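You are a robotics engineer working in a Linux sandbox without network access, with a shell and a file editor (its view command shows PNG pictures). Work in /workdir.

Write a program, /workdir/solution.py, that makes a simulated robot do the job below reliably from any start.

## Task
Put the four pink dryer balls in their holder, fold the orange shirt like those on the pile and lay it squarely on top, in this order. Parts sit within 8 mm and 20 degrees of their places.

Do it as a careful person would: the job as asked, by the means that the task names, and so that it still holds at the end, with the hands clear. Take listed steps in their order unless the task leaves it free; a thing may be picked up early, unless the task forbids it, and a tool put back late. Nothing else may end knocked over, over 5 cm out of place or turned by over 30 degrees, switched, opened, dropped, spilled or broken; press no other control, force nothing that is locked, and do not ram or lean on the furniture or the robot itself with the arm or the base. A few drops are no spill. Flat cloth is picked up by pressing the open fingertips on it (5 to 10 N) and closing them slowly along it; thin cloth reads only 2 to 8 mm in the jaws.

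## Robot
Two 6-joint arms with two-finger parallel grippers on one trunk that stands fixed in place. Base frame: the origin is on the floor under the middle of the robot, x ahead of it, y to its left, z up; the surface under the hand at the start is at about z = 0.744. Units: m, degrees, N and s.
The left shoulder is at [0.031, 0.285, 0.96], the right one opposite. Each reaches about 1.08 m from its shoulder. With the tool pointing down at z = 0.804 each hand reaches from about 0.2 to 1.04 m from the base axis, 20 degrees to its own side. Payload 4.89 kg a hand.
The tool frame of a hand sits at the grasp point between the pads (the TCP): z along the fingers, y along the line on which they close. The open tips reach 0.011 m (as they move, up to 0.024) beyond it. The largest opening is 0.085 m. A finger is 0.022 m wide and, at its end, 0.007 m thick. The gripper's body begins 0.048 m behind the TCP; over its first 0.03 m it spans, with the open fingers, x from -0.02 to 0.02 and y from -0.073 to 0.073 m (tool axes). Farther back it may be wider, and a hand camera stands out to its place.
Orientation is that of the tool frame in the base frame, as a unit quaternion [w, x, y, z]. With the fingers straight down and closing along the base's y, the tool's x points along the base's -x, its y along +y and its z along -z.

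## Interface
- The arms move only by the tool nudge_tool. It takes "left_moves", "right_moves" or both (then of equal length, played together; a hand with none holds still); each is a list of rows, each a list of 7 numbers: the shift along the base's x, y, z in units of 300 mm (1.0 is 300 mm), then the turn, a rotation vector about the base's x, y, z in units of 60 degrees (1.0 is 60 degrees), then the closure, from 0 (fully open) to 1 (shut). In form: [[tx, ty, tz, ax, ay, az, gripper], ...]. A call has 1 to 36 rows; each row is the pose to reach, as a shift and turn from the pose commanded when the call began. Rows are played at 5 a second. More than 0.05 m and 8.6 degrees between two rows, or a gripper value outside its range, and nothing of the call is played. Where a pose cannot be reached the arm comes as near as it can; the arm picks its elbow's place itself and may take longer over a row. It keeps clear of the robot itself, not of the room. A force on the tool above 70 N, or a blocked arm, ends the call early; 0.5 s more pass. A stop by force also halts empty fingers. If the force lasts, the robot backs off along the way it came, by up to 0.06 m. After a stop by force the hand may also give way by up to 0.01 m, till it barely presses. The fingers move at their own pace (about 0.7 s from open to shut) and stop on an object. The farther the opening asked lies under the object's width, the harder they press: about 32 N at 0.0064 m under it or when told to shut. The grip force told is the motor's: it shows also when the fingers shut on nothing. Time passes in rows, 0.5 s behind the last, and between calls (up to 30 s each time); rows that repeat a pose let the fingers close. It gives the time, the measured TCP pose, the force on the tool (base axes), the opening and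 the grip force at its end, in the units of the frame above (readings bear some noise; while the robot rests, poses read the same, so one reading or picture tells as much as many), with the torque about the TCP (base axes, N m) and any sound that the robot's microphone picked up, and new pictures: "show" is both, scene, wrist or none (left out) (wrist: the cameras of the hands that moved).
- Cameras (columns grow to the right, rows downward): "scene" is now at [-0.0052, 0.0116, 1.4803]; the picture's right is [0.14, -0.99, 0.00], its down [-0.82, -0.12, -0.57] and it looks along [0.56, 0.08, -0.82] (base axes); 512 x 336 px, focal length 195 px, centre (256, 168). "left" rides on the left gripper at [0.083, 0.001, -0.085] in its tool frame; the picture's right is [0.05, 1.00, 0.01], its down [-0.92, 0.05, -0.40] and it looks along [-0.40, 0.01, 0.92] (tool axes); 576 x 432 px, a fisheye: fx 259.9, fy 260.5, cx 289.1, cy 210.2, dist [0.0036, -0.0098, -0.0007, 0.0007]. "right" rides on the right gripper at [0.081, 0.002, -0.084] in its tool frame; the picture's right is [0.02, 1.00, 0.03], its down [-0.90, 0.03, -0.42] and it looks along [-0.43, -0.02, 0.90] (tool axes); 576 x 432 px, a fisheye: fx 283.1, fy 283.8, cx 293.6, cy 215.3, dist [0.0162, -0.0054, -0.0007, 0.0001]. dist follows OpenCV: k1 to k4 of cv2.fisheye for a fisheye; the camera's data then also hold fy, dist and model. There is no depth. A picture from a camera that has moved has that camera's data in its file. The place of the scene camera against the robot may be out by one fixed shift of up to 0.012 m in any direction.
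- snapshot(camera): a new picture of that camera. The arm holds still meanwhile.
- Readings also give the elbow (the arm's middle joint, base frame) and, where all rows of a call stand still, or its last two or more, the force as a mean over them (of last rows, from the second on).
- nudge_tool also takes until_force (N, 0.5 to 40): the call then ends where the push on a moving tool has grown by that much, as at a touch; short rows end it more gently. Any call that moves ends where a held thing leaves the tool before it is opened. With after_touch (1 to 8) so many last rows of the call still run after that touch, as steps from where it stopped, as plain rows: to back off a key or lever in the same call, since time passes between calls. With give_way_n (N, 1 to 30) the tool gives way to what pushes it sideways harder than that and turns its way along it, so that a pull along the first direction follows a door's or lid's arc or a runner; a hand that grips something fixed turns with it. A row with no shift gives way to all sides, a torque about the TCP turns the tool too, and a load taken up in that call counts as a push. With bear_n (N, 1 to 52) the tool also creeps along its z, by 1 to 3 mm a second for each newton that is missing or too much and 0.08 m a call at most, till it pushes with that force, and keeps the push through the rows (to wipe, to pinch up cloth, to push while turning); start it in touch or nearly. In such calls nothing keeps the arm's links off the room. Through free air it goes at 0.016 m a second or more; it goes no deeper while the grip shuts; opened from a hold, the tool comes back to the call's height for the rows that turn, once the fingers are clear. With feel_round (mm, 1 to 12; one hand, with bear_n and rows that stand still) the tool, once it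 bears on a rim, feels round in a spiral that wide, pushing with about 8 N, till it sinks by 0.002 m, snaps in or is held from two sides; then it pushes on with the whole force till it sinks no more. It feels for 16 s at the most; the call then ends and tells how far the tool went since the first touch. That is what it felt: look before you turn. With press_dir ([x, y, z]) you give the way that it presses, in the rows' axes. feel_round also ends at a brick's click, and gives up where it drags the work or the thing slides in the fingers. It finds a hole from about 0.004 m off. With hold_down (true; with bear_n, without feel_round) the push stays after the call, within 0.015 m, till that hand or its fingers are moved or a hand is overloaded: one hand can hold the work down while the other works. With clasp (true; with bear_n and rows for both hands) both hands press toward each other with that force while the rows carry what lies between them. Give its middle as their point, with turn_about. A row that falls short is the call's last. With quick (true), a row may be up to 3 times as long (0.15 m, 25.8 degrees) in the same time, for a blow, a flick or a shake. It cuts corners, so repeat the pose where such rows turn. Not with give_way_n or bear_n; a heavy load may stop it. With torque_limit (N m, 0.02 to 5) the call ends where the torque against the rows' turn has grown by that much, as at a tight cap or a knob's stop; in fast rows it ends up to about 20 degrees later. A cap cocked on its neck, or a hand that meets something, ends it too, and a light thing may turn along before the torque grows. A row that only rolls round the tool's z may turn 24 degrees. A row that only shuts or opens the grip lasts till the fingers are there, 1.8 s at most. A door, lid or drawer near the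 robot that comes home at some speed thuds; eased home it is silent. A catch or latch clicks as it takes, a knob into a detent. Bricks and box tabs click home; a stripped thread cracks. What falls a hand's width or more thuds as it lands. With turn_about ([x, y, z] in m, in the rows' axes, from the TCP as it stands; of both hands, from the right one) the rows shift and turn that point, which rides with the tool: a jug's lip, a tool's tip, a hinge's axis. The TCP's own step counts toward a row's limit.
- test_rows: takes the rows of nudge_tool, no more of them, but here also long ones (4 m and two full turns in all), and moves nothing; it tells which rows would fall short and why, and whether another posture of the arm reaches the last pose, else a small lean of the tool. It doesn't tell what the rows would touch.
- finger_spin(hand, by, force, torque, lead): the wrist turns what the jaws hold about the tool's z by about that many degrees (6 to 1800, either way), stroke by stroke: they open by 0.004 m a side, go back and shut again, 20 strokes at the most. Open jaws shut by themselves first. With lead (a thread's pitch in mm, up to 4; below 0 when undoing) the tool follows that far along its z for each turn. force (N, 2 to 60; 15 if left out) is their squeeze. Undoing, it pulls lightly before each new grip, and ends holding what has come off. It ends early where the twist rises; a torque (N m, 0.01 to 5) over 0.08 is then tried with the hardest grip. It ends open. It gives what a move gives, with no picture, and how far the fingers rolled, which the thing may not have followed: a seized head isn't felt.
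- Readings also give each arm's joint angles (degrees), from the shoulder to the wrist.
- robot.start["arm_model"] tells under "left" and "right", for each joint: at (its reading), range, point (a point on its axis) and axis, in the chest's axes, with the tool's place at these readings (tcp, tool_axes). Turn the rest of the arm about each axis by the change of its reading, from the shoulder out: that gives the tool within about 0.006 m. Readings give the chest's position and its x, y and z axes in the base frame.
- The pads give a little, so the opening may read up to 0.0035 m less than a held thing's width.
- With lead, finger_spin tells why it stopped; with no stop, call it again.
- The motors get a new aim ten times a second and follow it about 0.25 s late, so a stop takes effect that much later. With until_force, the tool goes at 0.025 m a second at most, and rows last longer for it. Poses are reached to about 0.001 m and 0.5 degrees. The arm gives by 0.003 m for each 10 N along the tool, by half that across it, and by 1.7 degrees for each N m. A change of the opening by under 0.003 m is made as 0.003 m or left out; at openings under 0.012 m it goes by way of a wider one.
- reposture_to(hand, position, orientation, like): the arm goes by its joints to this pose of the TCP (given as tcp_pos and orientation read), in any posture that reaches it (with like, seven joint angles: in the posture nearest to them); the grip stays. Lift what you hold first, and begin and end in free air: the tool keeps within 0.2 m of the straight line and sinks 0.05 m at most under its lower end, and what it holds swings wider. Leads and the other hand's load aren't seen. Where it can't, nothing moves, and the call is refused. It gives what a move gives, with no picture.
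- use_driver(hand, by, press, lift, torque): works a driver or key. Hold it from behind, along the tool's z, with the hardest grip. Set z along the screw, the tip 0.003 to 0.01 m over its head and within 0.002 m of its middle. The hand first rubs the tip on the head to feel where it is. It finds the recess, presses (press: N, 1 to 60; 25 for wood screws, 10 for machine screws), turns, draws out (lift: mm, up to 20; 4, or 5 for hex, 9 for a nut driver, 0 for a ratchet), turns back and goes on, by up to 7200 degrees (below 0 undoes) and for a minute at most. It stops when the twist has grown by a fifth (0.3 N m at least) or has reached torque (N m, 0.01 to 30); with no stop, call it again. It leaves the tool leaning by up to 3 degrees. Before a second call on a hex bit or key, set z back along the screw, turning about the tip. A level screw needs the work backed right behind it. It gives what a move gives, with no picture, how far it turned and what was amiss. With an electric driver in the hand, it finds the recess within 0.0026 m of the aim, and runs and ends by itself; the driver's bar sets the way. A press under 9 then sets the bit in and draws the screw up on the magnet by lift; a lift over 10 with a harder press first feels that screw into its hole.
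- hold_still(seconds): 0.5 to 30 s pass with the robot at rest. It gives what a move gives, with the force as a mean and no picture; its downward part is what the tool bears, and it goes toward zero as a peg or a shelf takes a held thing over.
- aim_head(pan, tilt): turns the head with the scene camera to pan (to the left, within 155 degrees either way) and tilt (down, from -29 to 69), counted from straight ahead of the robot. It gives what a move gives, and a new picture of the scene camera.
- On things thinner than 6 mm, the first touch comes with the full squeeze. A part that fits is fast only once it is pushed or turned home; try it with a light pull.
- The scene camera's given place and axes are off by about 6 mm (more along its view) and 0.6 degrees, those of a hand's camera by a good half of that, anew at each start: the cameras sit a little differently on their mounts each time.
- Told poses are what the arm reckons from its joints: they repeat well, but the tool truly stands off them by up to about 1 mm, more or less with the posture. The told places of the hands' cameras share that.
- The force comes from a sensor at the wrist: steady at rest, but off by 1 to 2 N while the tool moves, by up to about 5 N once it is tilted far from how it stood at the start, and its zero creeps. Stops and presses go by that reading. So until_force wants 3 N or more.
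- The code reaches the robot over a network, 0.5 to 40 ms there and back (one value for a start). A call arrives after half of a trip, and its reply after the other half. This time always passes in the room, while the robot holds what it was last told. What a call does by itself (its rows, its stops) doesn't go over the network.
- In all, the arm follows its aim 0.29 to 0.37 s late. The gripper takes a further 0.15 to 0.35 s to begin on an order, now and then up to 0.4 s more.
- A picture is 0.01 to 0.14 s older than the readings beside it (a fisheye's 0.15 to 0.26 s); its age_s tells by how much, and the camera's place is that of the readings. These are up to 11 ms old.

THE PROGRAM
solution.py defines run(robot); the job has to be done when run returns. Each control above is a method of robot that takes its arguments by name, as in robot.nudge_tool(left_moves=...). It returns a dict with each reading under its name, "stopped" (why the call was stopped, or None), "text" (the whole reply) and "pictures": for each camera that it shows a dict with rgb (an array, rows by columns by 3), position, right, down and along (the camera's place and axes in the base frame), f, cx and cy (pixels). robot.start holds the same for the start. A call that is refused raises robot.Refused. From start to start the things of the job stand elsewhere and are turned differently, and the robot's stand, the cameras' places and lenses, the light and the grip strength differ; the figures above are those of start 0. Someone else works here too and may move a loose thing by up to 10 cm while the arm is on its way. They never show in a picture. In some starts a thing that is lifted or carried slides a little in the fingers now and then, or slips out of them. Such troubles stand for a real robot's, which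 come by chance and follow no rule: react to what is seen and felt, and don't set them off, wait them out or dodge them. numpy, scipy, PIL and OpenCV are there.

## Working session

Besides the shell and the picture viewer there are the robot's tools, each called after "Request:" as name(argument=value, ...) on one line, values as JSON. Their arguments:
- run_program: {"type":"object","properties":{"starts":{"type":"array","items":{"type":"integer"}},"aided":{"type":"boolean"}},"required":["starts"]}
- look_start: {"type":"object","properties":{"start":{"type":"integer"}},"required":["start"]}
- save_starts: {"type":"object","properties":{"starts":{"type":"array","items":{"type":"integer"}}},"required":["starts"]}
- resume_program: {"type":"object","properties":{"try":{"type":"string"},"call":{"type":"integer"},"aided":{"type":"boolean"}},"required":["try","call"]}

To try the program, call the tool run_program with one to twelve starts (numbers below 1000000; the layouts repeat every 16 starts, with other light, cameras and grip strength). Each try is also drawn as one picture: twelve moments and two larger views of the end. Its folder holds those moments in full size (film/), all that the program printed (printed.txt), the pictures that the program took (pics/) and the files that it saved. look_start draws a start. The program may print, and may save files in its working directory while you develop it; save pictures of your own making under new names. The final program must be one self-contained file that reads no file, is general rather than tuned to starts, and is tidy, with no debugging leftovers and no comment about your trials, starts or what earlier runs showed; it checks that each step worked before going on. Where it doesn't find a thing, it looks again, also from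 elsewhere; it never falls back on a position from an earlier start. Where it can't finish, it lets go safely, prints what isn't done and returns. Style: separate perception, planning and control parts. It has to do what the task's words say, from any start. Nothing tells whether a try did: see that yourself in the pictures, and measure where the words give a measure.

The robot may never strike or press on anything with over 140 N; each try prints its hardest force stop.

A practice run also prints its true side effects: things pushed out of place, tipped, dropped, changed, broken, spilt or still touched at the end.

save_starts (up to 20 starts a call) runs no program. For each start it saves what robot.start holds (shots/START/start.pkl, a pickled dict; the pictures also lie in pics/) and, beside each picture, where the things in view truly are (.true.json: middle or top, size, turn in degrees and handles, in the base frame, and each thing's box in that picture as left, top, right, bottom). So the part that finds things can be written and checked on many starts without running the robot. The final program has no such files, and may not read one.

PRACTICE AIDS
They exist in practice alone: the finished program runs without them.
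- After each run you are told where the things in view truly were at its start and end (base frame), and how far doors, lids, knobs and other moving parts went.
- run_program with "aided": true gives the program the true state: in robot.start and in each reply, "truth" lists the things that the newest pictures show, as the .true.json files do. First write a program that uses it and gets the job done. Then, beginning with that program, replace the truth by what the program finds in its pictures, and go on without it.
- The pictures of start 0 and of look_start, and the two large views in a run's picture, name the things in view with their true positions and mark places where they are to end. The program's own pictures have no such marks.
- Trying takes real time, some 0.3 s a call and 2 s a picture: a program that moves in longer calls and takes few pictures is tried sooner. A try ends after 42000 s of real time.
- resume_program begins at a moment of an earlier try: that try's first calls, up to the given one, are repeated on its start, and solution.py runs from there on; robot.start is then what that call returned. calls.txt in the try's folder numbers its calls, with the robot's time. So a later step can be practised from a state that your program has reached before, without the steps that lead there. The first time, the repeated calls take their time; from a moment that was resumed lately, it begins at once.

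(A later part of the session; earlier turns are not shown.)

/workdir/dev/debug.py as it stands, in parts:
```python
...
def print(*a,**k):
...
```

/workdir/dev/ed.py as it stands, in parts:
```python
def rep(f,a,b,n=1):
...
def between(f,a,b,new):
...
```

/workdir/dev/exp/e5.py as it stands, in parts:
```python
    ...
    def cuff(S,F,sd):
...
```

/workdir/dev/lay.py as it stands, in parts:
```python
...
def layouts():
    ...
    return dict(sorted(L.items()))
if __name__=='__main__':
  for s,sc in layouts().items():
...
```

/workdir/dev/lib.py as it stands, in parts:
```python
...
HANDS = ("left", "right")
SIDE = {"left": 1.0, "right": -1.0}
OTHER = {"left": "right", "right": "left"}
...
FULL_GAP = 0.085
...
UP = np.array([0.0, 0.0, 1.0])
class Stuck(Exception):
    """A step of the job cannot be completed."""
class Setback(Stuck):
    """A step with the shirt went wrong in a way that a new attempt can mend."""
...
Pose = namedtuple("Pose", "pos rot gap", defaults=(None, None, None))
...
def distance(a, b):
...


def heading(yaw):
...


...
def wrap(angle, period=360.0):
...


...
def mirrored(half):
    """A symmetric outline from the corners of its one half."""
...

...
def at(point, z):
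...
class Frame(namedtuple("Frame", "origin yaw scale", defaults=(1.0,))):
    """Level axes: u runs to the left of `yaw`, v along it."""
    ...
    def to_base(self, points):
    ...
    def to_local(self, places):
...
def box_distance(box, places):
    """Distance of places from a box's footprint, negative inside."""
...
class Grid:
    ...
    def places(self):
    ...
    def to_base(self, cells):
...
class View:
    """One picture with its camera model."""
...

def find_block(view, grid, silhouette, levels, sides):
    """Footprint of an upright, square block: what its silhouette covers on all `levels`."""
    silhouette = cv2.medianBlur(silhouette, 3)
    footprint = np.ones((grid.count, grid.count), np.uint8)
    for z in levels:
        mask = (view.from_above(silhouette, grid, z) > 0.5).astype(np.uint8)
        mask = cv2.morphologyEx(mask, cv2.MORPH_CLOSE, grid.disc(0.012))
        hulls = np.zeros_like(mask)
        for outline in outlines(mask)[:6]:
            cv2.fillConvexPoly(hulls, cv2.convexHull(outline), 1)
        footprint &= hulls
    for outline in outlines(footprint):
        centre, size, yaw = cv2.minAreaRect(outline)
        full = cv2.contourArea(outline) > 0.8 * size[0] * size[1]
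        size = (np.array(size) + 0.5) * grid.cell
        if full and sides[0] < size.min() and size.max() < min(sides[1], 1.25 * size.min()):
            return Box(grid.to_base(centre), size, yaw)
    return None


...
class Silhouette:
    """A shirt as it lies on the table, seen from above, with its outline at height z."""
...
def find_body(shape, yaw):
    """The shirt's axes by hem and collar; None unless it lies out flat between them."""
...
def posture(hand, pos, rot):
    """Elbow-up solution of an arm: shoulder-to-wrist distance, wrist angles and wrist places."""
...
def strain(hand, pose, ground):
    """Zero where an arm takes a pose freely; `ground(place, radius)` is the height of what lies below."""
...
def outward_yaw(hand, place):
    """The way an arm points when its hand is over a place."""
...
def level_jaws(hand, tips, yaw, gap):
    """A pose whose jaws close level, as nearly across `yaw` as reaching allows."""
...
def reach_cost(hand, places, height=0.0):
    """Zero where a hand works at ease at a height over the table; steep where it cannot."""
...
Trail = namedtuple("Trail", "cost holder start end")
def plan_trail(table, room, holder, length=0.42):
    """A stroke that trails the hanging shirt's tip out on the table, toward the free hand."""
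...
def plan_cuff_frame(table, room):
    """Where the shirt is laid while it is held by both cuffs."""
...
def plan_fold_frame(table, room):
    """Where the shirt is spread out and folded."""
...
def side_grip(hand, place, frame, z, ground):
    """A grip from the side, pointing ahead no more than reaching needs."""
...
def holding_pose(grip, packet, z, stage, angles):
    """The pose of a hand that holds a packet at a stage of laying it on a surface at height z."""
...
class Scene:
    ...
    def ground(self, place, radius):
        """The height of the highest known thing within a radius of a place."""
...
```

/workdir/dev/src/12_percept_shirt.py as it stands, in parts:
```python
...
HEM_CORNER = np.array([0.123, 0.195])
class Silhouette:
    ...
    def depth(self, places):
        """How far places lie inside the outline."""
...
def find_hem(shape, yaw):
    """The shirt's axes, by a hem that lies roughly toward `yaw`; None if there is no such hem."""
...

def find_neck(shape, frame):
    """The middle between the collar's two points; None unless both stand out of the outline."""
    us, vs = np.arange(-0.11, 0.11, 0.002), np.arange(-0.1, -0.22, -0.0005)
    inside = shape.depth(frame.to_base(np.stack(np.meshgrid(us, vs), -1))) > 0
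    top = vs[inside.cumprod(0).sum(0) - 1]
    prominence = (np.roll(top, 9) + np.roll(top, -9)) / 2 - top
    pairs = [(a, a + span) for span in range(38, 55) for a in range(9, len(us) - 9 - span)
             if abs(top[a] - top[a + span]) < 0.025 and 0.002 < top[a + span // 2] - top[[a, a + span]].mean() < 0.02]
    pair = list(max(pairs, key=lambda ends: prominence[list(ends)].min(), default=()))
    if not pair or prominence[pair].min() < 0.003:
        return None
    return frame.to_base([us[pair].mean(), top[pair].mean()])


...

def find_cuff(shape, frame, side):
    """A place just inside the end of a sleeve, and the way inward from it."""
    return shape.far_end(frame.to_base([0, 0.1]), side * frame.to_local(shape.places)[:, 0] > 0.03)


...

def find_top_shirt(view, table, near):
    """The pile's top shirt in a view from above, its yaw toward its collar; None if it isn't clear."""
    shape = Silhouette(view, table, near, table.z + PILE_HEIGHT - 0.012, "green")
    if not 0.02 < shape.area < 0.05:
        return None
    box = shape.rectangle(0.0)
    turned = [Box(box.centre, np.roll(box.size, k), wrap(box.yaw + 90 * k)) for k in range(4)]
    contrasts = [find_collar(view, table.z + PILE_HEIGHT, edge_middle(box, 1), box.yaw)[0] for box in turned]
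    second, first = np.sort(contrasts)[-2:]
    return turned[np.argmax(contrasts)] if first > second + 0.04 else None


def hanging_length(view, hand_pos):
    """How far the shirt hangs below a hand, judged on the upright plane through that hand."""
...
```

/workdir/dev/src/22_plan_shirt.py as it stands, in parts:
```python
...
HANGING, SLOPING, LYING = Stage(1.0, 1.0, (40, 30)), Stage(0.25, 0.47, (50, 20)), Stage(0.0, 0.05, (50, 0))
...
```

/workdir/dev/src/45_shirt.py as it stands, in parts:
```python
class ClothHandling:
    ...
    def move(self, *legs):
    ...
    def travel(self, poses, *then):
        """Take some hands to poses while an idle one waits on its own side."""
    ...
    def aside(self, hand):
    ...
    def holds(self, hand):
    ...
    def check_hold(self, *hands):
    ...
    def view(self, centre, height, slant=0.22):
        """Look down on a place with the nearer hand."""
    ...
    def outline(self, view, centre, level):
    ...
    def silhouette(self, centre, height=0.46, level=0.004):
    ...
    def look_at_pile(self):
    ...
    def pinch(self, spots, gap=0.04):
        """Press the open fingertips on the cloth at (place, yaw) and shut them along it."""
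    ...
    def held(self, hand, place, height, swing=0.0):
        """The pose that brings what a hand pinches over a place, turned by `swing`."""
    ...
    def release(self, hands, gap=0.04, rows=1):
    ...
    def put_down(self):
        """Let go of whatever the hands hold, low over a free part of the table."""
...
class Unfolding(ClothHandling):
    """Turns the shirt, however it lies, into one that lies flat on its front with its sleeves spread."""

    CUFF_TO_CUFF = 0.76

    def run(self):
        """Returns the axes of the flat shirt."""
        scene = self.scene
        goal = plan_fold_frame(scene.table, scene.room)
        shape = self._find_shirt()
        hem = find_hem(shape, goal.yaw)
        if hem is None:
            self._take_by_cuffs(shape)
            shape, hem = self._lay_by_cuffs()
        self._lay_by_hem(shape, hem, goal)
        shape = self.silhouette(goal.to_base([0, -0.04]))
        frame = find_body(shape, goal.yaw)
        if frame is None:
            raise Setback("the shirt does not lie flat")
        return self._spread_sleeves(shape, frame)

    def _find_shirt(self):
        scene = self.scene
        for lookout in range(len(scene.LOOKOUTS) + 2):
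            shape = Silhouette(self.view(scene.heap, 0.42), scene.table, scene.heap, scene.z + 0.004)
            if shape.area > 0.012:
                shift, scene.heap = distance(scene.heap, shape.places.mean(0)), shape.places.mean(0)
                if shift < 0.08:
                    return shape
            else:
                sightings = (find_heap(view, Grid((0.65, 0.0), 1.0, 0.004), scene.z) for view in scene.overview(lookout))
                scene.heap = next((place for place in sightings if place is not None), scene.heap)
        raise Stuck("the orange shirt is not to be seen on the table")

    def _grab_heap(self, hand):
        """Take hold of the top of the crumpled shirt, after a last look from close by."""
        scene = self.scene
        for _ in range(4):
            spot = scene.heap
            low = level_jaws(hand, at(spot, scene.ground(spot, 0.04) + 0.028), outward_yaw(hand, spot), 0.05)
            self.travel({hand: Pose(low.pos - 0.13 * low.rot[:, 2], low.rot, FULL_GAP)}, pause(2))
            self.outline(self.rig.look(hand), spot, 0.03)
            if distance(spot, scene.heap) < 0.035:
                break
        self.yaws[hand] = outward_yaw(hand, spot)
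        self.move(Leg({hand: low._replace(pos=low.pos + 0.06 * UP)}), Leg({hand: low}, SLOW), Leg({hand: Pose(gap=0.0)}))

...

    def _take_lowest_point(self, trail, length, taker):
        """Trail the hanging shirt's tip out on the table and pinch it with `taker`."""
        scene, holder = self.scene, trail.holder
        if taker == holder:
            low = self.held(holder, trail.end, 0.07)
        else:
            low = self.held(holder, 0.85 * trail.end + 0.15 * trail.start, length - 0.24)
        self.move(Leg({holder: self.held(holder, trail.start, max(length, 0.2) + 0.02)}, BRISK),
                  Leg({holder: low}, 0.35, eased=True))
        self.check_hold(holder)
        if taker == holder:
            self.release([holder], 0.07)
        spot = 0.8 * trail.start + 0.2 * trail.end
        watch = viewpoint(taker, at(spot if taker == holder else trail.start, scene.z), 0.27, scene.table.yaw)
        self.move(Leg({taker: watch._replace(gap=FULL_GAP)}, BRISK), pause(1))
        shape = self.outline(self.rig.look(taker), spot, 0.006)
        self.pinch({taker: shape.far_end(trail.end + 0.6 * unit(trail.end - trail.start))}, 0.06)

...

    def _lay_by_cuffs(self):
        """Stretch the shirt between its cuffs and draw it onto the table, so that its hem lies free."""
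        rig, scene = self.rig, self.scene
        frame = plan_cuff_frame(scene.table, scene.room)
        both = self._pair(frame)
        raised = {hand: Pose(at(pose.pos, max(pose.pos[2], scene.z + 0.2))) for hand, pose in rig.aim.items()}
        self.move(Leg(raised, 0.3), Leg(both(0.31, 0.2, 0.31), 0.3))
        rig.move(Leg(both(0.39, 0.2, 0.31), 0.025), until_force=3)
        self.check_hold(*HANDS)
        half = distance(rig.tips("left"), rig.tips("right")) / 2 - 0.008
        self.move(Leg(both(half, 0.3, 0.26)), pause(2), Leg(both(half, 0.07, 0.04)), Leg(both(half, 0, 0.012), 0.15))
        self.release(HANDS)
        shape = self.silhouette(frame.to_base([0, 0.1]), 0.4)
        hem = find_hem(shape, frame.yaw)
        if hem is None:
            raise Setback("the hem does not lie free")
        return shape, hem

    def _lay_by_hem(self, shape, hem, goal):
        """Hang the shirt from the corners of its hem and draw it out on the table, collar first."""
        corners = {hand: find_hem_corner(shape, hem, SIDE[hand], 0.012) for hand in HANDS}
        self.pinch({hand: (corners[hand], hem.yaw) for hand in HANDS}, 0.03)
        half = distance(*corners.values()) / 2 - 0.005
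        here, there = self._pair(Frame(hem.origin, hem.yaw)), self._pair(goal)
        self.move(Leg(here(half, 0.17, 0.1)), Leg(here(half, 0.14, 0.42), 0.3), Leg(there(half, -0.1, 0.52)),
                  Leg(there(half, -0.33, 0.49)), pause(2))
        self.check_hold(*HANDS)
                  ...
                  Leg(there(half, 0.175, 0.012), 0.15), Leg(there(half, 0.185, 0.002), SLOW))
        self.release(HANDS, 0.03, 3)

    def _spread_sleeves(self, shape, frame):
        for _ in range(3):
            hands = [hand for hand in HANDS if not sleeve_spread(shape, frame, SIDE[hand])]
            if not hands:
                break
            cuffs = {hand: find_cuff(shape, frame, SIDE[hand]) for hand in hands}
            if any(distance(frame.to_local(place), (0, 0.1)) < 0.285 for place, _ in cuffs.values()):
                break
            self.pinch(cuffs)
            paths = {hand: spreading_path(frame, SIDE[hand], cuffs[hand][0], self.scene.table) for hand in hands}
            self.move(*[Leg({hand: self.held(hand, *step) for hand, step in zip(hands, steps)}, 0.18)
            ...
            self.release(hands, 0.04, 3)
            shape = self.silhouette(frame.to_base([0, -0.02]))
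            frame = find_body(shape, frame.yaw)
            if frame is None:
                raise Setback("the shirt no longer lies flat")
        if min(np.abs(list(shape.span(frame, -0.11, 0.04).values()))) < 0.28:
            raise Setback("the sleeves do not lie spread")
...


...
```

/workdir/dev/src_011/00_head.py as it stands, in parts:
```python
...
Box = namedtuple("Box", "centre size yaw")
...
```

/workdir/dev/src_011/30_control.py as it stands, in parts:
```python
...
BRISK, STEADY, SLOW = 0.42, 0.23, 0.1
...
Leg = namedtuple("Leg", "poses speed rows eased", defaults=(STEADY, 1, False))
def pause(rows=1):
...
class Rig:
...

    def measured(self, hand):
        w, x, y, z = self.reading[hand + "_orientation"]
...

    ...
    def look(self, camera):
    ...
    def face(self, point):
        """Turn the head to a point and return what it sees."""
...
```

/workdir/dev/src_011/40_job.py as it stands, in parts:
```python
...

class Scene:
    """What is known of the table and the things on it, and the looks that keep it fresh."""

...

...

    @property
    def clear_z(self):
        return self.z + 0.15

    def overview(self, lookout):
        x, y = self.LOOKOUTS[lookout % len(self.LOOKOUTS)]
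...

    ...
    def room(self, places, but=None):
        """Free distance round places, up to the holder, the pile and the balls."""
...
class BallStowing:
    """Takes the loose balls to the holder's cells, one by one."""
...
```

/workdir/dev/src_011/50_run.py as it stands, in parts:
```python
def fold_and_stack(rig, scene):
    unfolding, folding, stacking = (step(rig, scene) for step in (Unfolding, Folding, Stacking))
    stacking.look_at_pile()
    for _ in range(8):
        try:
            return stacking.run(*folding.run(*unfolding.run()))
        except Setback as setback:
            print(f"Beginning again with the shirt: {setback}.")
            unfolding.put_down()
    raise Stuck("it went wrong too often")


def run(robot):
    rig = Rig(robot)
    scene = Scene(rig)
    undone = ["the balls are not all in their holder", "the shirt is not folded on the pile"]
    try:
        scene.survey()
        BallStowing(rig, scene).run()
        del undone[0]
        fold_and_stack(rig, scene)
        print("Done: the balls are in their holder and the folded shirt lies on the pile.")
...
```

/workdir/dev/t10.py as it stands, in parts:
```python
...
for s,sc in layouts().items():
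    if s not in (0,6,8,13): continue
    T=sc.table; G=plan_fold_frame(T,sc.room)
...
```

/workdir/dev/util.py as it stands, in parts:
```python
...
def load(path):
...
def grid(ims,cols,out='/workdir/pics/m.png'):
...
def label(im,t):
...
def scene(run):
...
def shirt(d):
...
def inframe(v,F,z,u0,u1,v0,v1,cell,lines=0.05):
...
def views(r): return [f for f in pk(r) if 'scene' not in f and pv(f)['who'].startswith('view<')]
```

```bash
cd /workdir/dev; sed -i 's/(0,6,8,13)/(4,14)/' t10.py; cat >> t10.py <<'E'
    for st in c.laying: print({h:(np.round(posture(h,*p[:2])[:4],3),(posture(h,*p[:2]).wrist[2]-sc.z).round(3)) for h,p in st.items()}, gr)
E
python3 t10.py | sed 's/np.float64//g'; python3 lay.py | head -16
```

```text
4 33 [(37, 0.0, (0.028), 0.0)]
{'left': (array([  0.739, 114.648, -51.856,  25.247]), (0.366)), 'right': (array([  0.265, 190.971,   8.684,  40.287]), (0.324))} {'left': Grip(place=array([0.054, 0.05 ]), inward=-90.0, camera_side=-1.0, slew=10.0), 'right': Grip(place=array([-0.054,  0.05 ]), inward=90.0, camera_side=1.0, slew=-0.0)}
{'left': (array([  0.788, 133.125, -45.104,  13.003]), (0.26)), 'right': (array([  0.285, 202.182,  35.445,  31.936]), (0.242))} {'left': Grip(place=array([0.054, 0.05 ]), inward=-90.0, camera_side=-1.0, slew=10.0), 'right': Grip(place=array([-0.054,  0.05 ]), inward=90.0, camera_side=1.0, slew=-0.0)}
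{'left': (array([  0.83 , 114.189, -18.877,   6.049]), (0.264)), 'right': (array([  0.34 , 183.283,  45.447,  31.537]), (0.219))} {'left': Grip(place=array([0.054, 0.05 ]), inward=-90.0, camera_side=-1.0, slew=10.0), 'right': Grip(place=array([-0.054,  0.05 ]), inward=90.0, camera_side=1.0, slew=-0.0)}
14 32 [(36, 0.0, (0.007), 0.0)]
{'left': (array([  0.667, 138.194, -48.813,   9.273]), (0.346)), 'right': (array([  0.264, 187.649,  19.504,  29.767]), (0.327))} {'left': Grip(place=array([0.054, 0.05 ]), inward=-90.0, camera_side=-1.0, slew=10.0), 'right': Grip(place=array([-0.054,  0.05 ]), inward=90.0, camera_side=1.0, slew=-0.0)}
{'left': (array([  0.795, 109.003, -55.442,  11.803]), (0.28)), 'right': (array([  0.314, 192.132,  41.707,  22.099]), (0.251))} {'left': Grip(place=array([0.054, 0.05 ]), inward=-90.0, camera_side=-1.0, slew=10.0), 'right': Grip(place=array([-0.054,  0.05 ]), inward=90.0, camera_side=1.0, slew=-0.0)}
{'left': (array([  0.807, 122.472, -58.31 ,  10.025]), (0.187)), 'right': (array([  0.382, 169.966,  48.02 ,  21.164]), (0.231))} {'left': Grip(place=array([0.054, 0.05 ]), inward=-90.0, camera_side=-1.0, slew=10.0), 'right': Grip(place=array([-0.054,  0.05 ]), inward=90.0, camera_side=1.0, slew=-0.0)}
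0 [ 0.49 -0.46] yaw -46 tab 4 l out=-56 abc=[0.903, 0.961, 1.01] r out=-24 abc=[0.342, 0.391, 0.433] holder [0.26 0.01]
1 [ 0.28 -0.74] yaw -66 tab -37 l out=-73 abc=[1.105, 1.164, 1.213] r out=-76 abc=[0.318, 0.378, 0.428] holder [0.41 0.16]
2 [ 0.63 -0.4 ] yaw -3 tab 8 l out=-47 abc=[0.912, 0.949, 0.982] r out=-12 abc=[0.51, 0.57, 0.62] holder [0.14 0.23]
3 [ 0.56 -0.22] yaw -63 tab 9 l out=-43 abc=[0.774, 0.831, 0.88] r out=7 abc=[0.471, 0.474, 0.482] holder [0.25 0.09]
4 [ 0.67 -0.38] yaw -56 tab 1 l out=-45 abc=[0.951, 1.01, 1.06] r out=-8 abc=[0.528, 0.558, 0.586] holder [0.29 0.11]
5 [ 0.66 -0.36] yaw -15 tab -11 l out=-45 abc=[0.897, 0.946, 0.988] r out=-7 abc=[0.524, 0.582, 0.63] holder [-0.06  0.29]
6 [ 0.39 -0.33] yaw 16 tab -2 l out=-57 abc=[0.75, 0.757, 0.765] r out=-8 abc=[0.289, 0.348, 0.397] holder [0.   0.36]
7 [ 0.52 -0.34] yaw -57 tab 8 l out=-50 abc=[0.828, 0.888, 0.938] r out=-7 abc=[0.385, 0.408, 0.433] holder [0.21 0.05]
8 [ 0.49 -0.55] yaw 20 tab -7 l out=-59 abc=[0.989, 0.992, 0.997] r out=-34 abc=[0.445, 0.488, 0.526] holder [-0.07  0.34]
9 [ 0.62 -0.42] yaw 6 tab -10 l out=-49 abc=[0.926, 0.953, 0.978] r out=-14 abc=[0.509, 0.567, 0.616] holder [0.04 0.38]
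10 [ 0.58 -0.39] yaw 27 tab 2 l out=-49 abc=[0.888, 0.892, 0.899] r out=-11 abc=[0.495, 0.546, 0.59] holder [-0.17  0.34]
11 [ 0.62 -0.42] yaw -10 tab -6 l out=-49 abc=[0.916, 0.958, 0.995] r out=-13 abc=[0.491, 0.551, 0.601] holder [-0.03  0.23]
12 [ 0.8  -0.32] yaw 83 tab 14 l out=-38 abc=[1.034, 0.995, 0.963] r out=-3 abc=[0.798, 0.809, 0.823] holder [-0.17  0.18]
13 [ 0.51 -0.5 ] yaw 33 tab -12 l out=-56 abc=[0.966, 0.956, 0.95] r out=-27 abc=[0.463, 0.501, 0.536] holder [-0.08  0.41]
14 [ 0.68 -0.33] yaw -44 tab -2 l out=-43 abc=[0.908, 0.968, 1.018] r out=-4 abc=[0.538, 0.575, 0.61] holder [0.24 0.22]
15 [ 0.64 -0.08] yaw -44 tab 0 l out=-31 abc=[0.718, 0.777, 0.826] r out=19 abc=[0.599, 0.614, 0.631] holder [0.24 0.23]
```

```bash
cd /workdir/dev; cat > t11.py <<'E'
from lay import *
sc=layouts()[4]
T=sc.table; G=plan_fold_frame(T,sc.room)
pk_=Box(G.to_base([0,.107]),np.array([.176,.176]),G.yaw); F=Frame(pk_.centre,G.yaw)
g=side_grip('left',(.054,.05),F,sc.z,sc.ground); box=sc.pile._replace(size=pk_.size); z=sc.z+.072
def below(place,radius):
    return max(sc.ground(place,radius),(box_distance(box,place)<radius-.01)*(z+.035))
for t in range(0,61,10):
    print(t,[f"{strain('left',p,below)*1000:.0f}/{strain('left',p,sc.ground)*1000:.0f}" for d in range(-40,61,10) for p in [holding_pose(g,box,z,LYING,(t,d))]])
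E
python3 t11.py
```

```text
0 ['350/350', '304/304', '255/255', '206/206', '157/157', '111/111', '67/67', '29/29', '28/0', '51/16', '75/40']
10 ['349/349', '303/303', '254/254', '205/205', '155/155', '109/109', '66/66', '28/28', '30/0', '54/19', '78/43']
20 ['343/343', '298/298', '251/251', '202/202', '155/155', '109/109', '68/68', '33/33', '35/6', '58/23', '82/47']
30 ['334/334', '291/291', '246/246', '200/200', '155/155', '113/113', '74/74', '42/42', '42/19', '65/30', '89/54']
40 ['322/322', '282/282', '240/240', '198/198', '157/157', '119/119', '84/84', '56/56', '52/36', '74/39', '96/61']
50 ['308/308', '272/272', '235/235', '198/198', '162/162', '128/128', '98/98', '73/73', '56/56', '50/50', '70/70']
60 ['291/291', '261/261', '230/230', '199/199', '170/170', '142/142', '118/118', '97/97', '81/81', '71/71', '79/79']
```

```bash
cd /workdir/dev; cat > t12.py <<'E'
import os,glob; from util import *; from lib import *
out=[]
for r in sorted(os.listdir('/workdir/runs')):
    if not os.path.exists(f'/workdir/runs/{r}/scene.pkl'): continue
    sc=scene(r)
    for f in pk(r):
        if 'scene' in f: continue
        d=pv(f); t=shirt(d)
        if not t or not t.get('lies_open'): continue
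        out.append((r,os.path.basename(f),d['who'][:30],t.get('lies_open'),t.get('neck')))
print(len(out)); 
for o in out[:6]+out[-3:]: print(o)
print(t)
import collections; print(collections.Counter(str(o[3])[:40] for o in out))
E
python3 t12.py | cut -c1-900
```

```text
1544
('005_start0', 'v003_left.pkl', 'overview<survey<run', 0.2, [0.468, 0.296, 0.76])
('005_start0', 'v004_right.pkl', 'overview<survey<run', 0.2, [0.468, 0.296, 0.76])
('005_start0', 'v009_right.pkl', '_pick<_stow<run', 0.2, [0.468, 0.296, 0.76])
('005_start0', 'v011_right.pkl', '_pick<_stow<run', 0.2, [0.468, 0.296, 0.76])
('005_start0', 'v016_right.pkl', '_empty_cells<_put_in_holder<_s', 0.2, [0.468, 0.296, 0.76])
('005_start0', 'v018_right.pkl', '_put_in_holder<_stow<run', 0.2, [0.468, 0.296, 0.76])
('011_start9', 'v140_left.pkl', 'view<packet<run', 0.22, [0.923, -0.003, 0.758])
('011_start9', 'v142_right.pkl', 'view<look_at_pile<run', 0.22, [0.923, -0.003, 0.758])
('011_start9', 'v153_right.pkl', 'view<packet<run', 0.19, [0.672, -0.445, 0.82])
{'name': 'orange toddler shirt', 'centre': [0.581, -0.467, 0.832], 'corners': [[0.679, -0.525, 0.816], [0.657, -0.374, 0.822], [0.523, -0.386, 0.824], [0.546, -0.554, 0.828]], 'top_z': 0.864, 'own_corners': [[0.544, -0.405, 0.827], [0.567, -0.521, 0.826], [0.643, -0.488, 0.833], [0.62, -0.425, 0.821]], 'lies_open': 0.19, 'neck': [0.672, -0.445, 0.82]}
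Counter({'0.2': 1167, '0.22': 25, '0.21': 16, '0.34': 13, '0.33': 12, '0.37': 11, '0.35': 11, '0.42': 11, '0.61': 10, '0.39': 10, '0.64': 9, '0.32': 9, '0.4': 9, '0.23': 9, '0.62': 9, '0.43': 9, '0.19': 9, '0.53': 8, '0.63': 7, '0.41': 7, '0.24': 7, '0.38': 7, '0.5': 7, '0.44': 7, '0.8': 7, '0.56': 7, '0.31': 6, '0.57': 6, '0.48': 6, '0.81': 6, '0.45': 5, '0.47': 5, '0.36': 5, '0.59': 5, '0.17': 5, '0.73': 5, '0.76': 5, '0.29': 4, '0.75': 4, '0.78': 4, '0.86': 4, '0.9': 4, '0.88': 4, '0.3': 3, '0.25': 3, '0.72': 3, '0.6': 3, '0.74': 3, '0.87': 3, '0.46': 2, '0.26': 2, '0.68': 2, '0.18': 2, '0.83': 2, '0.89': 2, '0.69': 2, '0.91': 2, '0.55': 2, '0.52': 1, '0.28': 1, '0.71': 1, '0.27': 1, '0.14': 1, '0.65': 1, '0.66': 1, '0.67': 1, '0.58': 1, '0.77': 1, '0.16': 1, '0.82': 1})
```

```bash
cd /workdir/dev; cat > necks.py <<'E'
import os,glob,sys,cv2; from util import *; from lib import *
def collect(prefixes):
    out=[]
    for r in sorted(os.listdir('/workdir/runs')):
        if not r.startswith(prefixes) or not os.path.exists(f'/workdir/runs/{r}/scene.pkl'): continue
        sc=scene(r)
        for f in pk(r):
            if 'scene' in f: continue
            d=pv(f); t=shirt(d)
            if not t or t.get('lies_open',0)<0.6 or 'silhouette' not in d['who']: continue
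            v=View(d['pic']); sh=Silhouette(v,sc.table,t['centre'],sc.z+.004)
            F=find_body(sh,sc.table.yaw)
            if F is None: continue
            c=np.array(t['own_corners'])[:,:2]; a=sum(c[i,0]*c[(i+1)%4,1]-c[i,1]*c[(i+1)%4,0] for i in range(4))
            out.append((r,f,tuple(F),sc.z,a,d['who']))
    return out
if __name__=='__main__':
    out=collect(('005','006','007','011')); pickle.dump(out,open('necks.pkl','wb'))
    print([(o[0][2:].replace('_start','s'),os.path.basename(o[1])[1:4],'+' if o[4]>0 else '-') for o in out])
E
time python3 necks.py
```

```text
[('7s0', '101', '+'), ('7s10', '101', '+'), ('7s13', '101', '+'), ('7s13', '111', '-'), ('7s3', '101', '+'), ('7s3', '109', '-'), ('7s4', '101', '+'), ('7s4', '109', '-'), ('7s5', '101', '+'), ('7s6', '101', '+'), ('7s7', '109', '-'), ('7s7', '115', '-'), ('7s8', '101', '+'), ('7s8', '109', '-'), ('7s9', '101', '+'), ('1s0', '106', '+'), ('1s0', '111', '-'), ('1s1', '111', '+'), ('1s1', '116', '-'), ('1s1', '121', '-'), ('1s11', '106', '+'), ('1s11', '111', '-'), ('1s12', '116', '+'), ('1s12', '121', '-'), ('1s12', '126', '-'), ('1s14', '106', '+'), ('1s14', '121', '+'), ('1s14', '126', '-'), ('1s2', '106', '+'), ('1s2', '111', '-'), ('1s3', '106', '+'), ('1s3', '111', '-'), ('1s4', '106', '+'), ('1s4', '111', '-'), ('1s4', '116', '-'), ('1s5', '106', '+'), ('1s5', '111', '-'), ('1s5', '116', '-'), ('1s6', '106', '+'), ('1s6', '111', '-'), ('1s8', '106', '+'), ('1s8', '111', '-'), ('1s9', '106', '+'), ('1s9', '111', '-'), ('1s9', '116', '-')]
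real	0m4.645s
user	0m4.337s
sys	0m0.562s
```

```bash
cd /workdir/dev; sed -i "s/ or 'silhouette' not in d\['who'\]//; s/t.get('lies_open',0)<0.6/t.get('lies_open',0)<0.55/" necks.py; python3 necks.py >/dev/null; cat > t12.py <<'E'
from necks import *
out=pickle.load(open('necks.pkl','rb')); seen=set(); ims=[]
for r,f,F,z,a,who in out:
    if r in seen and r[:3] in('007','011'): continue
    seen.add(r); F=Frame(*F); v=View(pv(f)['pic'])
    im,px=inframe(v,F,z+.004,-.075,.075,-.2,-.11,.00075,0)
    g=im.astype(float).sum(2); m=np.median(g[:40]); g=np.clip((g/m-.7)/.45*255,0,255).astype(np.uint8)
    ims.append(label(np.dstack([g]*3),r[1:].replace('_start','s')+' '+os.path.basename(f)[1:4]))
print(len(ims)); grid(ims[:30],6)
E
python3 t12.py
```

```text
22
```

View /workdir/pics/m.png

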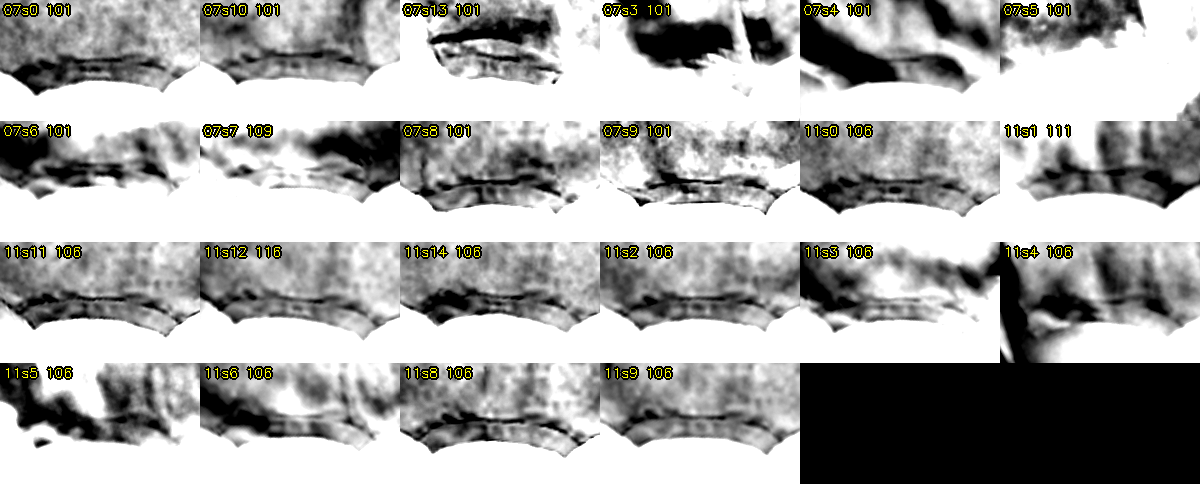

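```bash
cd /workdir/runs/011_start2; grep -E '^\[|BALLS' log.txt | awk '{print $1,$2,$3,$5,$6}' | sed -n '38,200p' | cut -c1-90 | awk 'NR%2==1'; cat /workdir/dev/stages.py /workdir/dev/t9.py /workdir/dev/ends.py
```

```text
[56] _pick<_stow<run rows=7q t=66.2 real=57
[60] _pick<_stow<run rows=4 t=68.9 real=60
[62] _pick<_stow<run rows=5 t=72.2 real=63
[65] _put_in_holder<_stow<run rows=6q t=76.1 real=67
[68] _put_in_holder<_stow<run rows=4 t=78.6 real=70
[70] _empty_cells<_put_in_holder<_stow rows=4q t=82.7 real=73
BALLS DONE 73  
[76] view<_find_shirt<run rows=7q t=88.6 real=79
[79] _grab_heap<_take_by_cuffs<run rows=4q t=91.2 real=82
[82] _hang<_take_by_cuffs<run rows=12q t=97.8 real=199
[85] release<_take_lowest_point<_take_by_cuffs rows=4 t=102.9 real=290
[88] pinch<_take_lowest_point<_take_by_cuffs rows=16q t=109.4 real=321
[91] _take_lowest_point<_take_by_cuffs<run rows=11q t=115.7 real=419
[94] pinch<_take_lowest_point<_take_by_cuffs rows=16q t=123.3 real=527
[96] _lay_by_cuffs<run<fold_and_stack rows=17 t=131.0 real=671
[98] release<_lay_by_cuffs<run rows=4 t=136.9 real=764
[101] pinch<_lay_by_hem<run rows=18q t=149.4 real=866
[103] _lay_by_hem<run<fold_and_stack rows=21 t=159.9 real=1019
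[105] view<silhouette<run rows=12q t=167.0 real=1069
[108] _spread_sleeves<run<fold_and_stack rows=13 t=180.4 real=1276
[110] view<silhouette<_spread_sleeves rows=9q t=185.4 real=1315
[113] _fold_side<run<fold_and_stack rows=13 t=198.2 real=1473
[115] pinch<_fold_side<run rows=13q t=208.7 real=1629
[117] release<_fold_side<run rows=4 t=213.4 real=1721
[120] pinch<_fold_hem_corner<run rows=12q t=223.8 real=1831
[122] release<_fold_hem_corner<run rows=4 t=227.4 real=1885
[124] _fold_hem_corner<run<fold_and_stack rows=6 t=239.7 real=2058
[126] view<silhouette<run rows=13q t=244.9 real=2084
[129] scoop<_fold_in_half<run rows=2 t=250.6 real=2113
[131] scoop<_fold_in_half<run rows=1 t=262.0 real=2310
[133] _fold_in_half<run<fold_and_stack rows=4 t=270.7 real=2483
[136] view<look_at_pile<run rows=11q t=277.6 real=2496
[139] scoop<_carry<run rows=2 t=282.7 real=2511
[141] scoop<_carry<run rows=2 t=290.1 real=2650
[143] _carry<run<fold_and_stack rows=21 t=300.6 real=2926
[145] _carry<run<fold_and_stack rows=21 t=313.0 real=3238
[147] view<packet<run rows=13q t=319.4 real=3284
"stages.py size cols filter runs... : crops round the shirt of the views whose caller matches"
import sys,cv2; from util import *; from lib import *
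N=int(sys.argv[1]); cols=int(sys.argv[2]); who=sys.argv[3].split(','); rows=[]
def crop(f,N,tag,margin=1.25):
    v=View(pv(f)['pic']); os_=outlines(cv2.morphologyEx(v.colour('orange')*(v.hsv[...,1]>.55),cv2.MORPH_OPEN,np.ones((7,7))))
    x,y,w,h=cv2.boundingRect(os_[0]) if os_ else (100,50,300,300); s=max(w,h)*margin
    im=cv2.resize(cv2.getRectSubPix(v.rgb,(int(s),int(s)),(x+w/2,y+h/2)),(N,N),interpolation=cv2.INTER_CUBIC if s<N else cv2.INTER_AREA)[::-1,::-1]
    return label(np.clip(im*(205/np.percentile(im[N//3:-N//3,N//3:-N//3,0],80)),0,255).astype(np.uint8),tag)
if __name__=='__main__':
    for r in sys.argv[4:]:
        rows.append([crop(f,N,r.split('start')[1]+' '+f.split('/')[-1][1:6],1.45 if 'packet' in pv(f)['who'] else 1.1) for f in views(r) if any(w in pv(f)['who'] for w in who)])
    if cols<0: grid(sum(rows,[]),-cols)
    else: grid([i for r in rows if r for i in r+[r[0]*0]*(-len(r)%cols)],cols)
import cv2,sys; from util import *; from lib import *
ims=[]
for s in sys.argv[2:]:
    r=f'{sys.argv[1]}_start{s}'; sc=scene(r); fs=[f for f in views(r) if 'silhouette' in pv(f)['who'] or 'packet' in pv(f)['who']]; sp=[i for i,f in enumerate(fs) if '_spread' in pv(f)['who']][-1]
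    pi=[i for i,f in enumerate(fs) if 'packet' in pv(f)['who']][0]
    v=View(pv(fs[sp])['pic']); G=find_body(Silhouette(v,sc.table,v.pos[:2],sc.z+.004),-15)
    for f,z in ((fs[sp+1],.012),(fs[pi-1],.012),(fs[pi],.022)):
        d=pv(f); im,px=inframe(View(d['pic']),G,sc.z+z,-.125,.125,-.2,.22,.00135,0.04); t=shirt(d)
        ims.append(label(im,s+f" top {t['top_z']-sc.z:.3f}"))
grid(ims,9)
"ends.py batch starts... : the last view over the pile, in the pile's axes, with the true pile drawn in"
import cv2,sys; from util import *; from lib import *
ims=[]
for s in sys.argv[2:]:
    r=f'{sys.argv[1]}_start{s}'; sc=scene(r); fs=[f for f in views(r) if 'packet' in pv(f)['who'] or 'pile' in pv(f)['who']]
    d=pv(fs[-1]); F=Frame(sc.pile.centre,sc.pile.yaw); t=shirt(d)
    im,px=inframe(View(d['pic']),F,sc.z+.088,-.135,.135,-.135,.135,.001,0)
    cv2.polylines(im,[px(mirrored([(.5,-.5),(.5,.5)])*sc.pile.size[::-1])],True,(0,0,255),1)
    ims.append(label(im,s+(f" top {t['top_z']-sc.z-.071:.3f}" if t else '')))
grid(ims,6)
```

```bash
cd /workdir/dev; python3 stages.py 230 -6 silhouette,_find_shirt 011_start8; grep -n "Beginning" ../runs/011_start8/log.txt | cut -c1-100
```

```text
107:Beginning again with the shirt: the shirt is not in the fingers.
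131:Beginning again with the shirt: the hem does not lie free.
149:Beginning again with the shirt: the hem does not lie free.
167:Beginning again with the shirt: the hem does not lie free.
186:Beginning again with the shirt: the shirt is not in the fingers.
204:Beginning again with the shirt: the hem does not lie free.
222:Beginning again with the shirt: the hem does not lie free.
246:Beginning again with the shirt: the shirt does not lie flat.
```

View /workdir/pics/m.png

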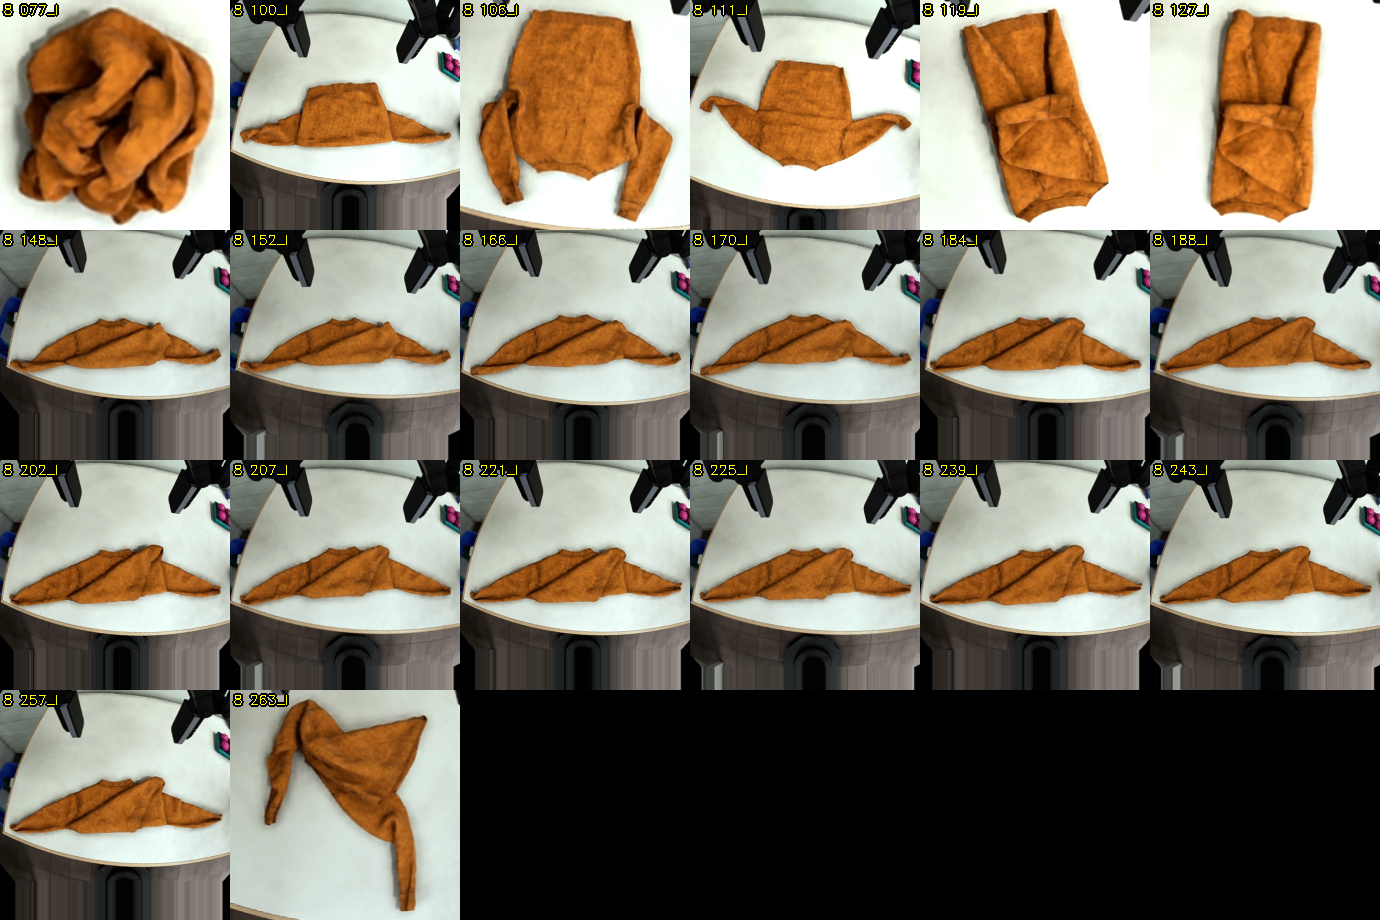

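```bash
cd /workdir/dev; python3 - <<'E'
from ed import *
between('src/45_shirt.py','    CUFF_TO_CUFF = 0.76','    def _find_shirt','''    CUFF_TO_CUFF = 0.76
    hold_bearing = 0.0

    def run(self):
        """Returns the silhouette and the axes of the flat shirt."""
        goal = plan_fold_frame(self.scene.table, self.scene.room)
        shape = self._find_shirt()
        hem = find_hem(shape, goal.yaw)
        if hem is None or not hem_lies_free(shape, hem):
            self._take_body(shape)
            shape, hem = self._lay_by_cuffs(0.6)
        for _ in range(3):
            shape, frame = self._spread_sleeves(*self._lay_by_hem(shape, hem, goal))
            if not shows_front(self.view(frame.to_base([0, -0.14]), 0.19, 0.05), self.scene.table, frame):
                return shape, frame
            self.pinch({"left": find_cuff(shape, frame, SIDE["right"])}, 0.06)
            shape, hem = self._lay_by_cuffs(0.8)
        raise Setback("the shirt does not come to lie on its front")

''')
between('src/45_shirt.py','    def _grab_heap','    def _take_lowest_point','''    def _take_body(self, shape):
        """Get the shirt's body into the left hand, by another part of it each time."""
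        scene = self.scene
        if reach_cost("left", scene.heap) > 0.1:
            self._take_body_with("right", shape)
            self._hang(Trail(0.0, "right", plan_fold_frame(scene.table, scene.room).origin, None), 0.6)
            self.put_down()
            shape = self._find_shirt()
        self._take_body_with("left", shape)

    def _take_body_with(self, hand, shape):
        self.hold_bearing += 137.5
        spot = find_body_hold(shape, self.scene.room, self.hold_bearing)
        heights = (0.028, 0.018, 0.009) if spot is None else (0.028,) if shape.area < 0.06 else ()
        if any(self._grab_heap(hand, height) for height in heights):
            return
        if spot is None:
            raise Setback("the shirt was not caught")
        self.pinch({hand: (spot, outward_yaw(hand, spot))})

    def _grab_heap(self, hand, height):
        """Take hold of the top of the crumpled shirt, after a last look from close by."""
        scene = self.scene
        for _ in range(4):
            spot, ground = scene.heap, scene.ground(scene.heap, 0.04)
            low = level_jaws(hand, at(spot, ground + height), outward_yaw(hand, spot), 0.05)
            self.travel({hand: Pose(low.pos - 0.13 * low.rot[:, 2], low.rot, FULL_GAP)}, pause(2))
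            self.outline(self.rig.look(hand), spot, ground - scene.z + 0.03)
            if distance(spot, scene.heap) < 0.035:
                break
        self.move(Leg({hand: low._replace(pos=low.pos + 0.06 * UP)}), Leg({hand: low}, SLOW),
                  Leg({hand: Pose(gap=0.0)}))
        return self.holds(hand)

    def _take_cuffs(self, first_height):
        """Get one cuff into each hand: the lowest point of a hanging shirt is a cuff."""
        scene = self.scene
        trail = plan_trail(scene.table, scene.room, "left")
        self.rig.face(at(trail.start, scene.z + 0.2))
        for height in (first_height, 0.8, 0.8):
            self._hang(trail, height)
            length = hanging_length(self.rig.look("scene"), at(trail.start, scene.z + height))
            if length > 0.62:
                return self._take_lowest_point(trail, self.CUFF_TO_CUFF, "right")
            self._take_lowest_point(trail, length, "left")
        raise Setback("no cuff came to hang lowest")

    def _hang(self, trail, height):
        """Lift the shirt over the start of the trail, straight up at first where other things are near."""
        holder, here = trail.holder, self.rig.aim[trail.holder].pos[:2]
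        self.yaws[holder] = outward_yaw(holder, trail.start)
        first = here if self.scene.room(here) < 0.06 else (here + trail.start) / 2
        self.move(Leg({holder: self.held(holder, first, 0.38), OTHER[holder]: self.aside(OTHER[holder])}, BRISK),
                  Leg({holder: self.held(holder, trail.start, height - 0.08)}, BRISK),
                  Leg({holder: self.held(holder, trail.start, height)}), pause(2))
        self.scene.heap = trail.start
        self.check_hold(holder)

''')
rep('src/45_shirt.py','''    def _lay_by_cuffs(self):
        """Stretch the shirt between its cuffs and draw it onto the table, so that its hem lies free."""
        rig, scene = self.rig, self.scene
''','''    def _lay_by_cuffs(self, first_height):
        """Stretch the shirt between its cuffs and draw it onto the table, so that its hem lies free."""
        rig, scene = self.rig, self.scene
        self._take_cuffs(first_height)
''')
rep('src/45_shirt.py','''        self.release(HANDS, 0.03, 3)

''','''        self.release(HANDS, 0.03, 3)
        return self._flat_shirt(goal.to_base([0, -0.04]), goal.yaw)

    def _flat_shirt(self, centre, yaw):
        shape = self.silhouette(centre)
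        frame = find_body(shape, yaw)
        if frame is None:
            raise Setback("the shirt does not lie flat")
        return shape, frame

''')
rep('src/45_shirt.py','''            shape = self.silhouette(frame.to_base([0, -0.02]))
            frame = find_body(shape, frame.yaw)
            if frame is None:
                raise Setback("the shirt no longer lies flat")
''','''            shape, frame = self._flat_shirt(frame.to_base([0, -0.02]), frame.yaw)
''')
rep('src/45_shirt.py','''        if hem is None:
            raise Setback("the hem does not lie free")''','''        if hem is None or not hem_lies_free(shape, hem):
            raise Setback("the hem does not lie free")''')
rep('src/12_percept_shirt.py','def find_neck(','''def hem_lies_free(shape, frame):
    """Whether both corners of the hem stand out of the outline, with bare table beside them."""
    corners = mirrored([HEM_CORNER])
    return shape.depth(frame.to_base(corners)).min() > -0.025 and shape.depth(
        frame.to_base(corners * [1.35, 0.9])).max() < -0.015


def find_neck(''')
rep('src/12_percept_shirt.py','def find_cuff(','''def find_body_hold(shape, room, bearing):
    """A place on the shirt's body toward `bearing`, away from other things; None if there is none."""
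    offsets = shape.places - shape.places.mean(0)
    usable = (shape.depth(shape.places) > 0.018) & (room(shape.places) > 0.07)
    merit = offsets @ heading(bearing) - 3 * np.maximum(np.linalg.norm(offsets, axis=1) - 0.13, 0)
    return shape.places[usable][merit[usable].argmax()] if usable.any() else None


def find_cuff(''')
rep('src/12_percept_shirt.py','def find_top_shirt(','''def shows_front(view, table, frame):
    return False


def fold_flaw(shape, packet, pile):
    """What keeps the folded shirt from being like those on the pile; None if nothing does."""
    if np.abs(packet.size - pile.size).max() > 0.024:
        return "the folded shirt is not of the size of those on the pile"
    if np.percentile(box_distance(packet, shape.outline), 99) > 0.014:
        return "something sticks out of the folded shirt"
    return None


def stack_flaw(shape, packet, pile):
    """What keeps the shirt from lying neatly on the pile; None if nothing does."""
    beyond = np.abs(Frame(pile.centre, pile.yaw).to_local(packet.centre))[::-1] + np.abs(packet.size - pile.size) / 2
    if beyond.max() > 0.022 or abs(wrap(packet.yaw - pile.yaw)) > 10:
        return "the shirt does not lie squarely on the pile"
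    return fold_flaw(shape, packet, pile)


def find_top_shirt(''')
between('src/50_run.py','def fold_and_stack','def run(','''def fold_and_stack(rig, scene):
    """Fold the shirt and lay it on the pile, beginning again till it lies there neatly."""
    unfolding, folding, stacking = (step(rig, scene) for step in (Unfolding, Folding, Stacking))
    stacking.look_at_pile()
    while True:
        try:
            shape, packet = folding.run(*unfolding.run())
            flaw = fold_flaw(shape, packet, scene.pile)
            if flaw is None or rig.time > PATIENCE:
                flaw = stack_flaw(*stacking.run(shape, packet), scene.pile)
        except Setback as setback:
            flaw = str(setback)
        if flaw is None:
            return
        if rig.time > PATIENCE:
            raise Stuck(flaw)
        print(f"Beginning again with the shirt: {flaw}.")
        unfolding.put_down()


''')
rep('src/50_run.py','''        fold_and_stack(rig, scene)
        print("Done''','''        fold_and_stack(rig, scene)
        undone = ["a ball has left the holder"]
        BallStowing(rig, scene).run()
        print("Done''')
rep('src/30_control.py','''    def measured(self, hand):''','''    @property
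    def time(self):
        return self.reading["t"]

    def measured(self, hand):''')
rep('src/40_job.py','''class Scene:''','''PATIENCE = 1500  # seconds after which no new attempt at the shirt is begun


class Scene:''')
E
python3 build.py
cat > t13.py <<'E'
import os; from util import *; from lib import *
for r in sorted(os.listdir('/workdir/runs')):
    if r[:3] not in('007','011'): continue
    sc=scene(r); o=[]
    for f in views(r):
        d=pv(f)
        if '_lay_by_cuffs' not in d['who']: continue
        sh=Silhouette(View(d['pic']),sc.table,shirt(d)['centre'],sc.z+.004); h=find_hem(sh,plan_cuff_frame(sc.table,sc.room).yaw)
        c=mirrored([HEM_CORNER])
        o.append(h and f"{sh.depth(h.to_base(c)).min():.3f}/{sh.depth(h.to_base(c*[1.35,.9])).max():.3f}/{hem_lies_free(sh,h)}")
    print(r,o)
E
python3 t13.py
```

```text
007_start0 []
007_start10 []
007_start13 []
007_start15 []
007_start2 []
007_start3 []
007_start4 []
007_start5 []
007_start6 []
007_start7 []
007_start8 []
007_start9 []
011_start0 ['-0.009/-0.040/True']
011_start1 ['-0.010/-0.039/True']
011_start11 ['-0.008/-0.041/True']
011_start12 ['-0.007/-0.040/True']
011_start14 ['-0.009/-0.036/True']
011_start2 ['-0.007/-0.039/True']
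011_start3 ['-0.009/-0.040/True']
011_start4 ['-0.008/-0.040/True']
011_start5 ['-0.007/-0.040/True']
011_start6 ['-0.010/-0.037/True']
011_start8 ['-0.010/-0.041/True', None, None, None, None, None, '-0.005/-0.002/False', None]
011_start9 ['-0.006/-0.040/True']
```

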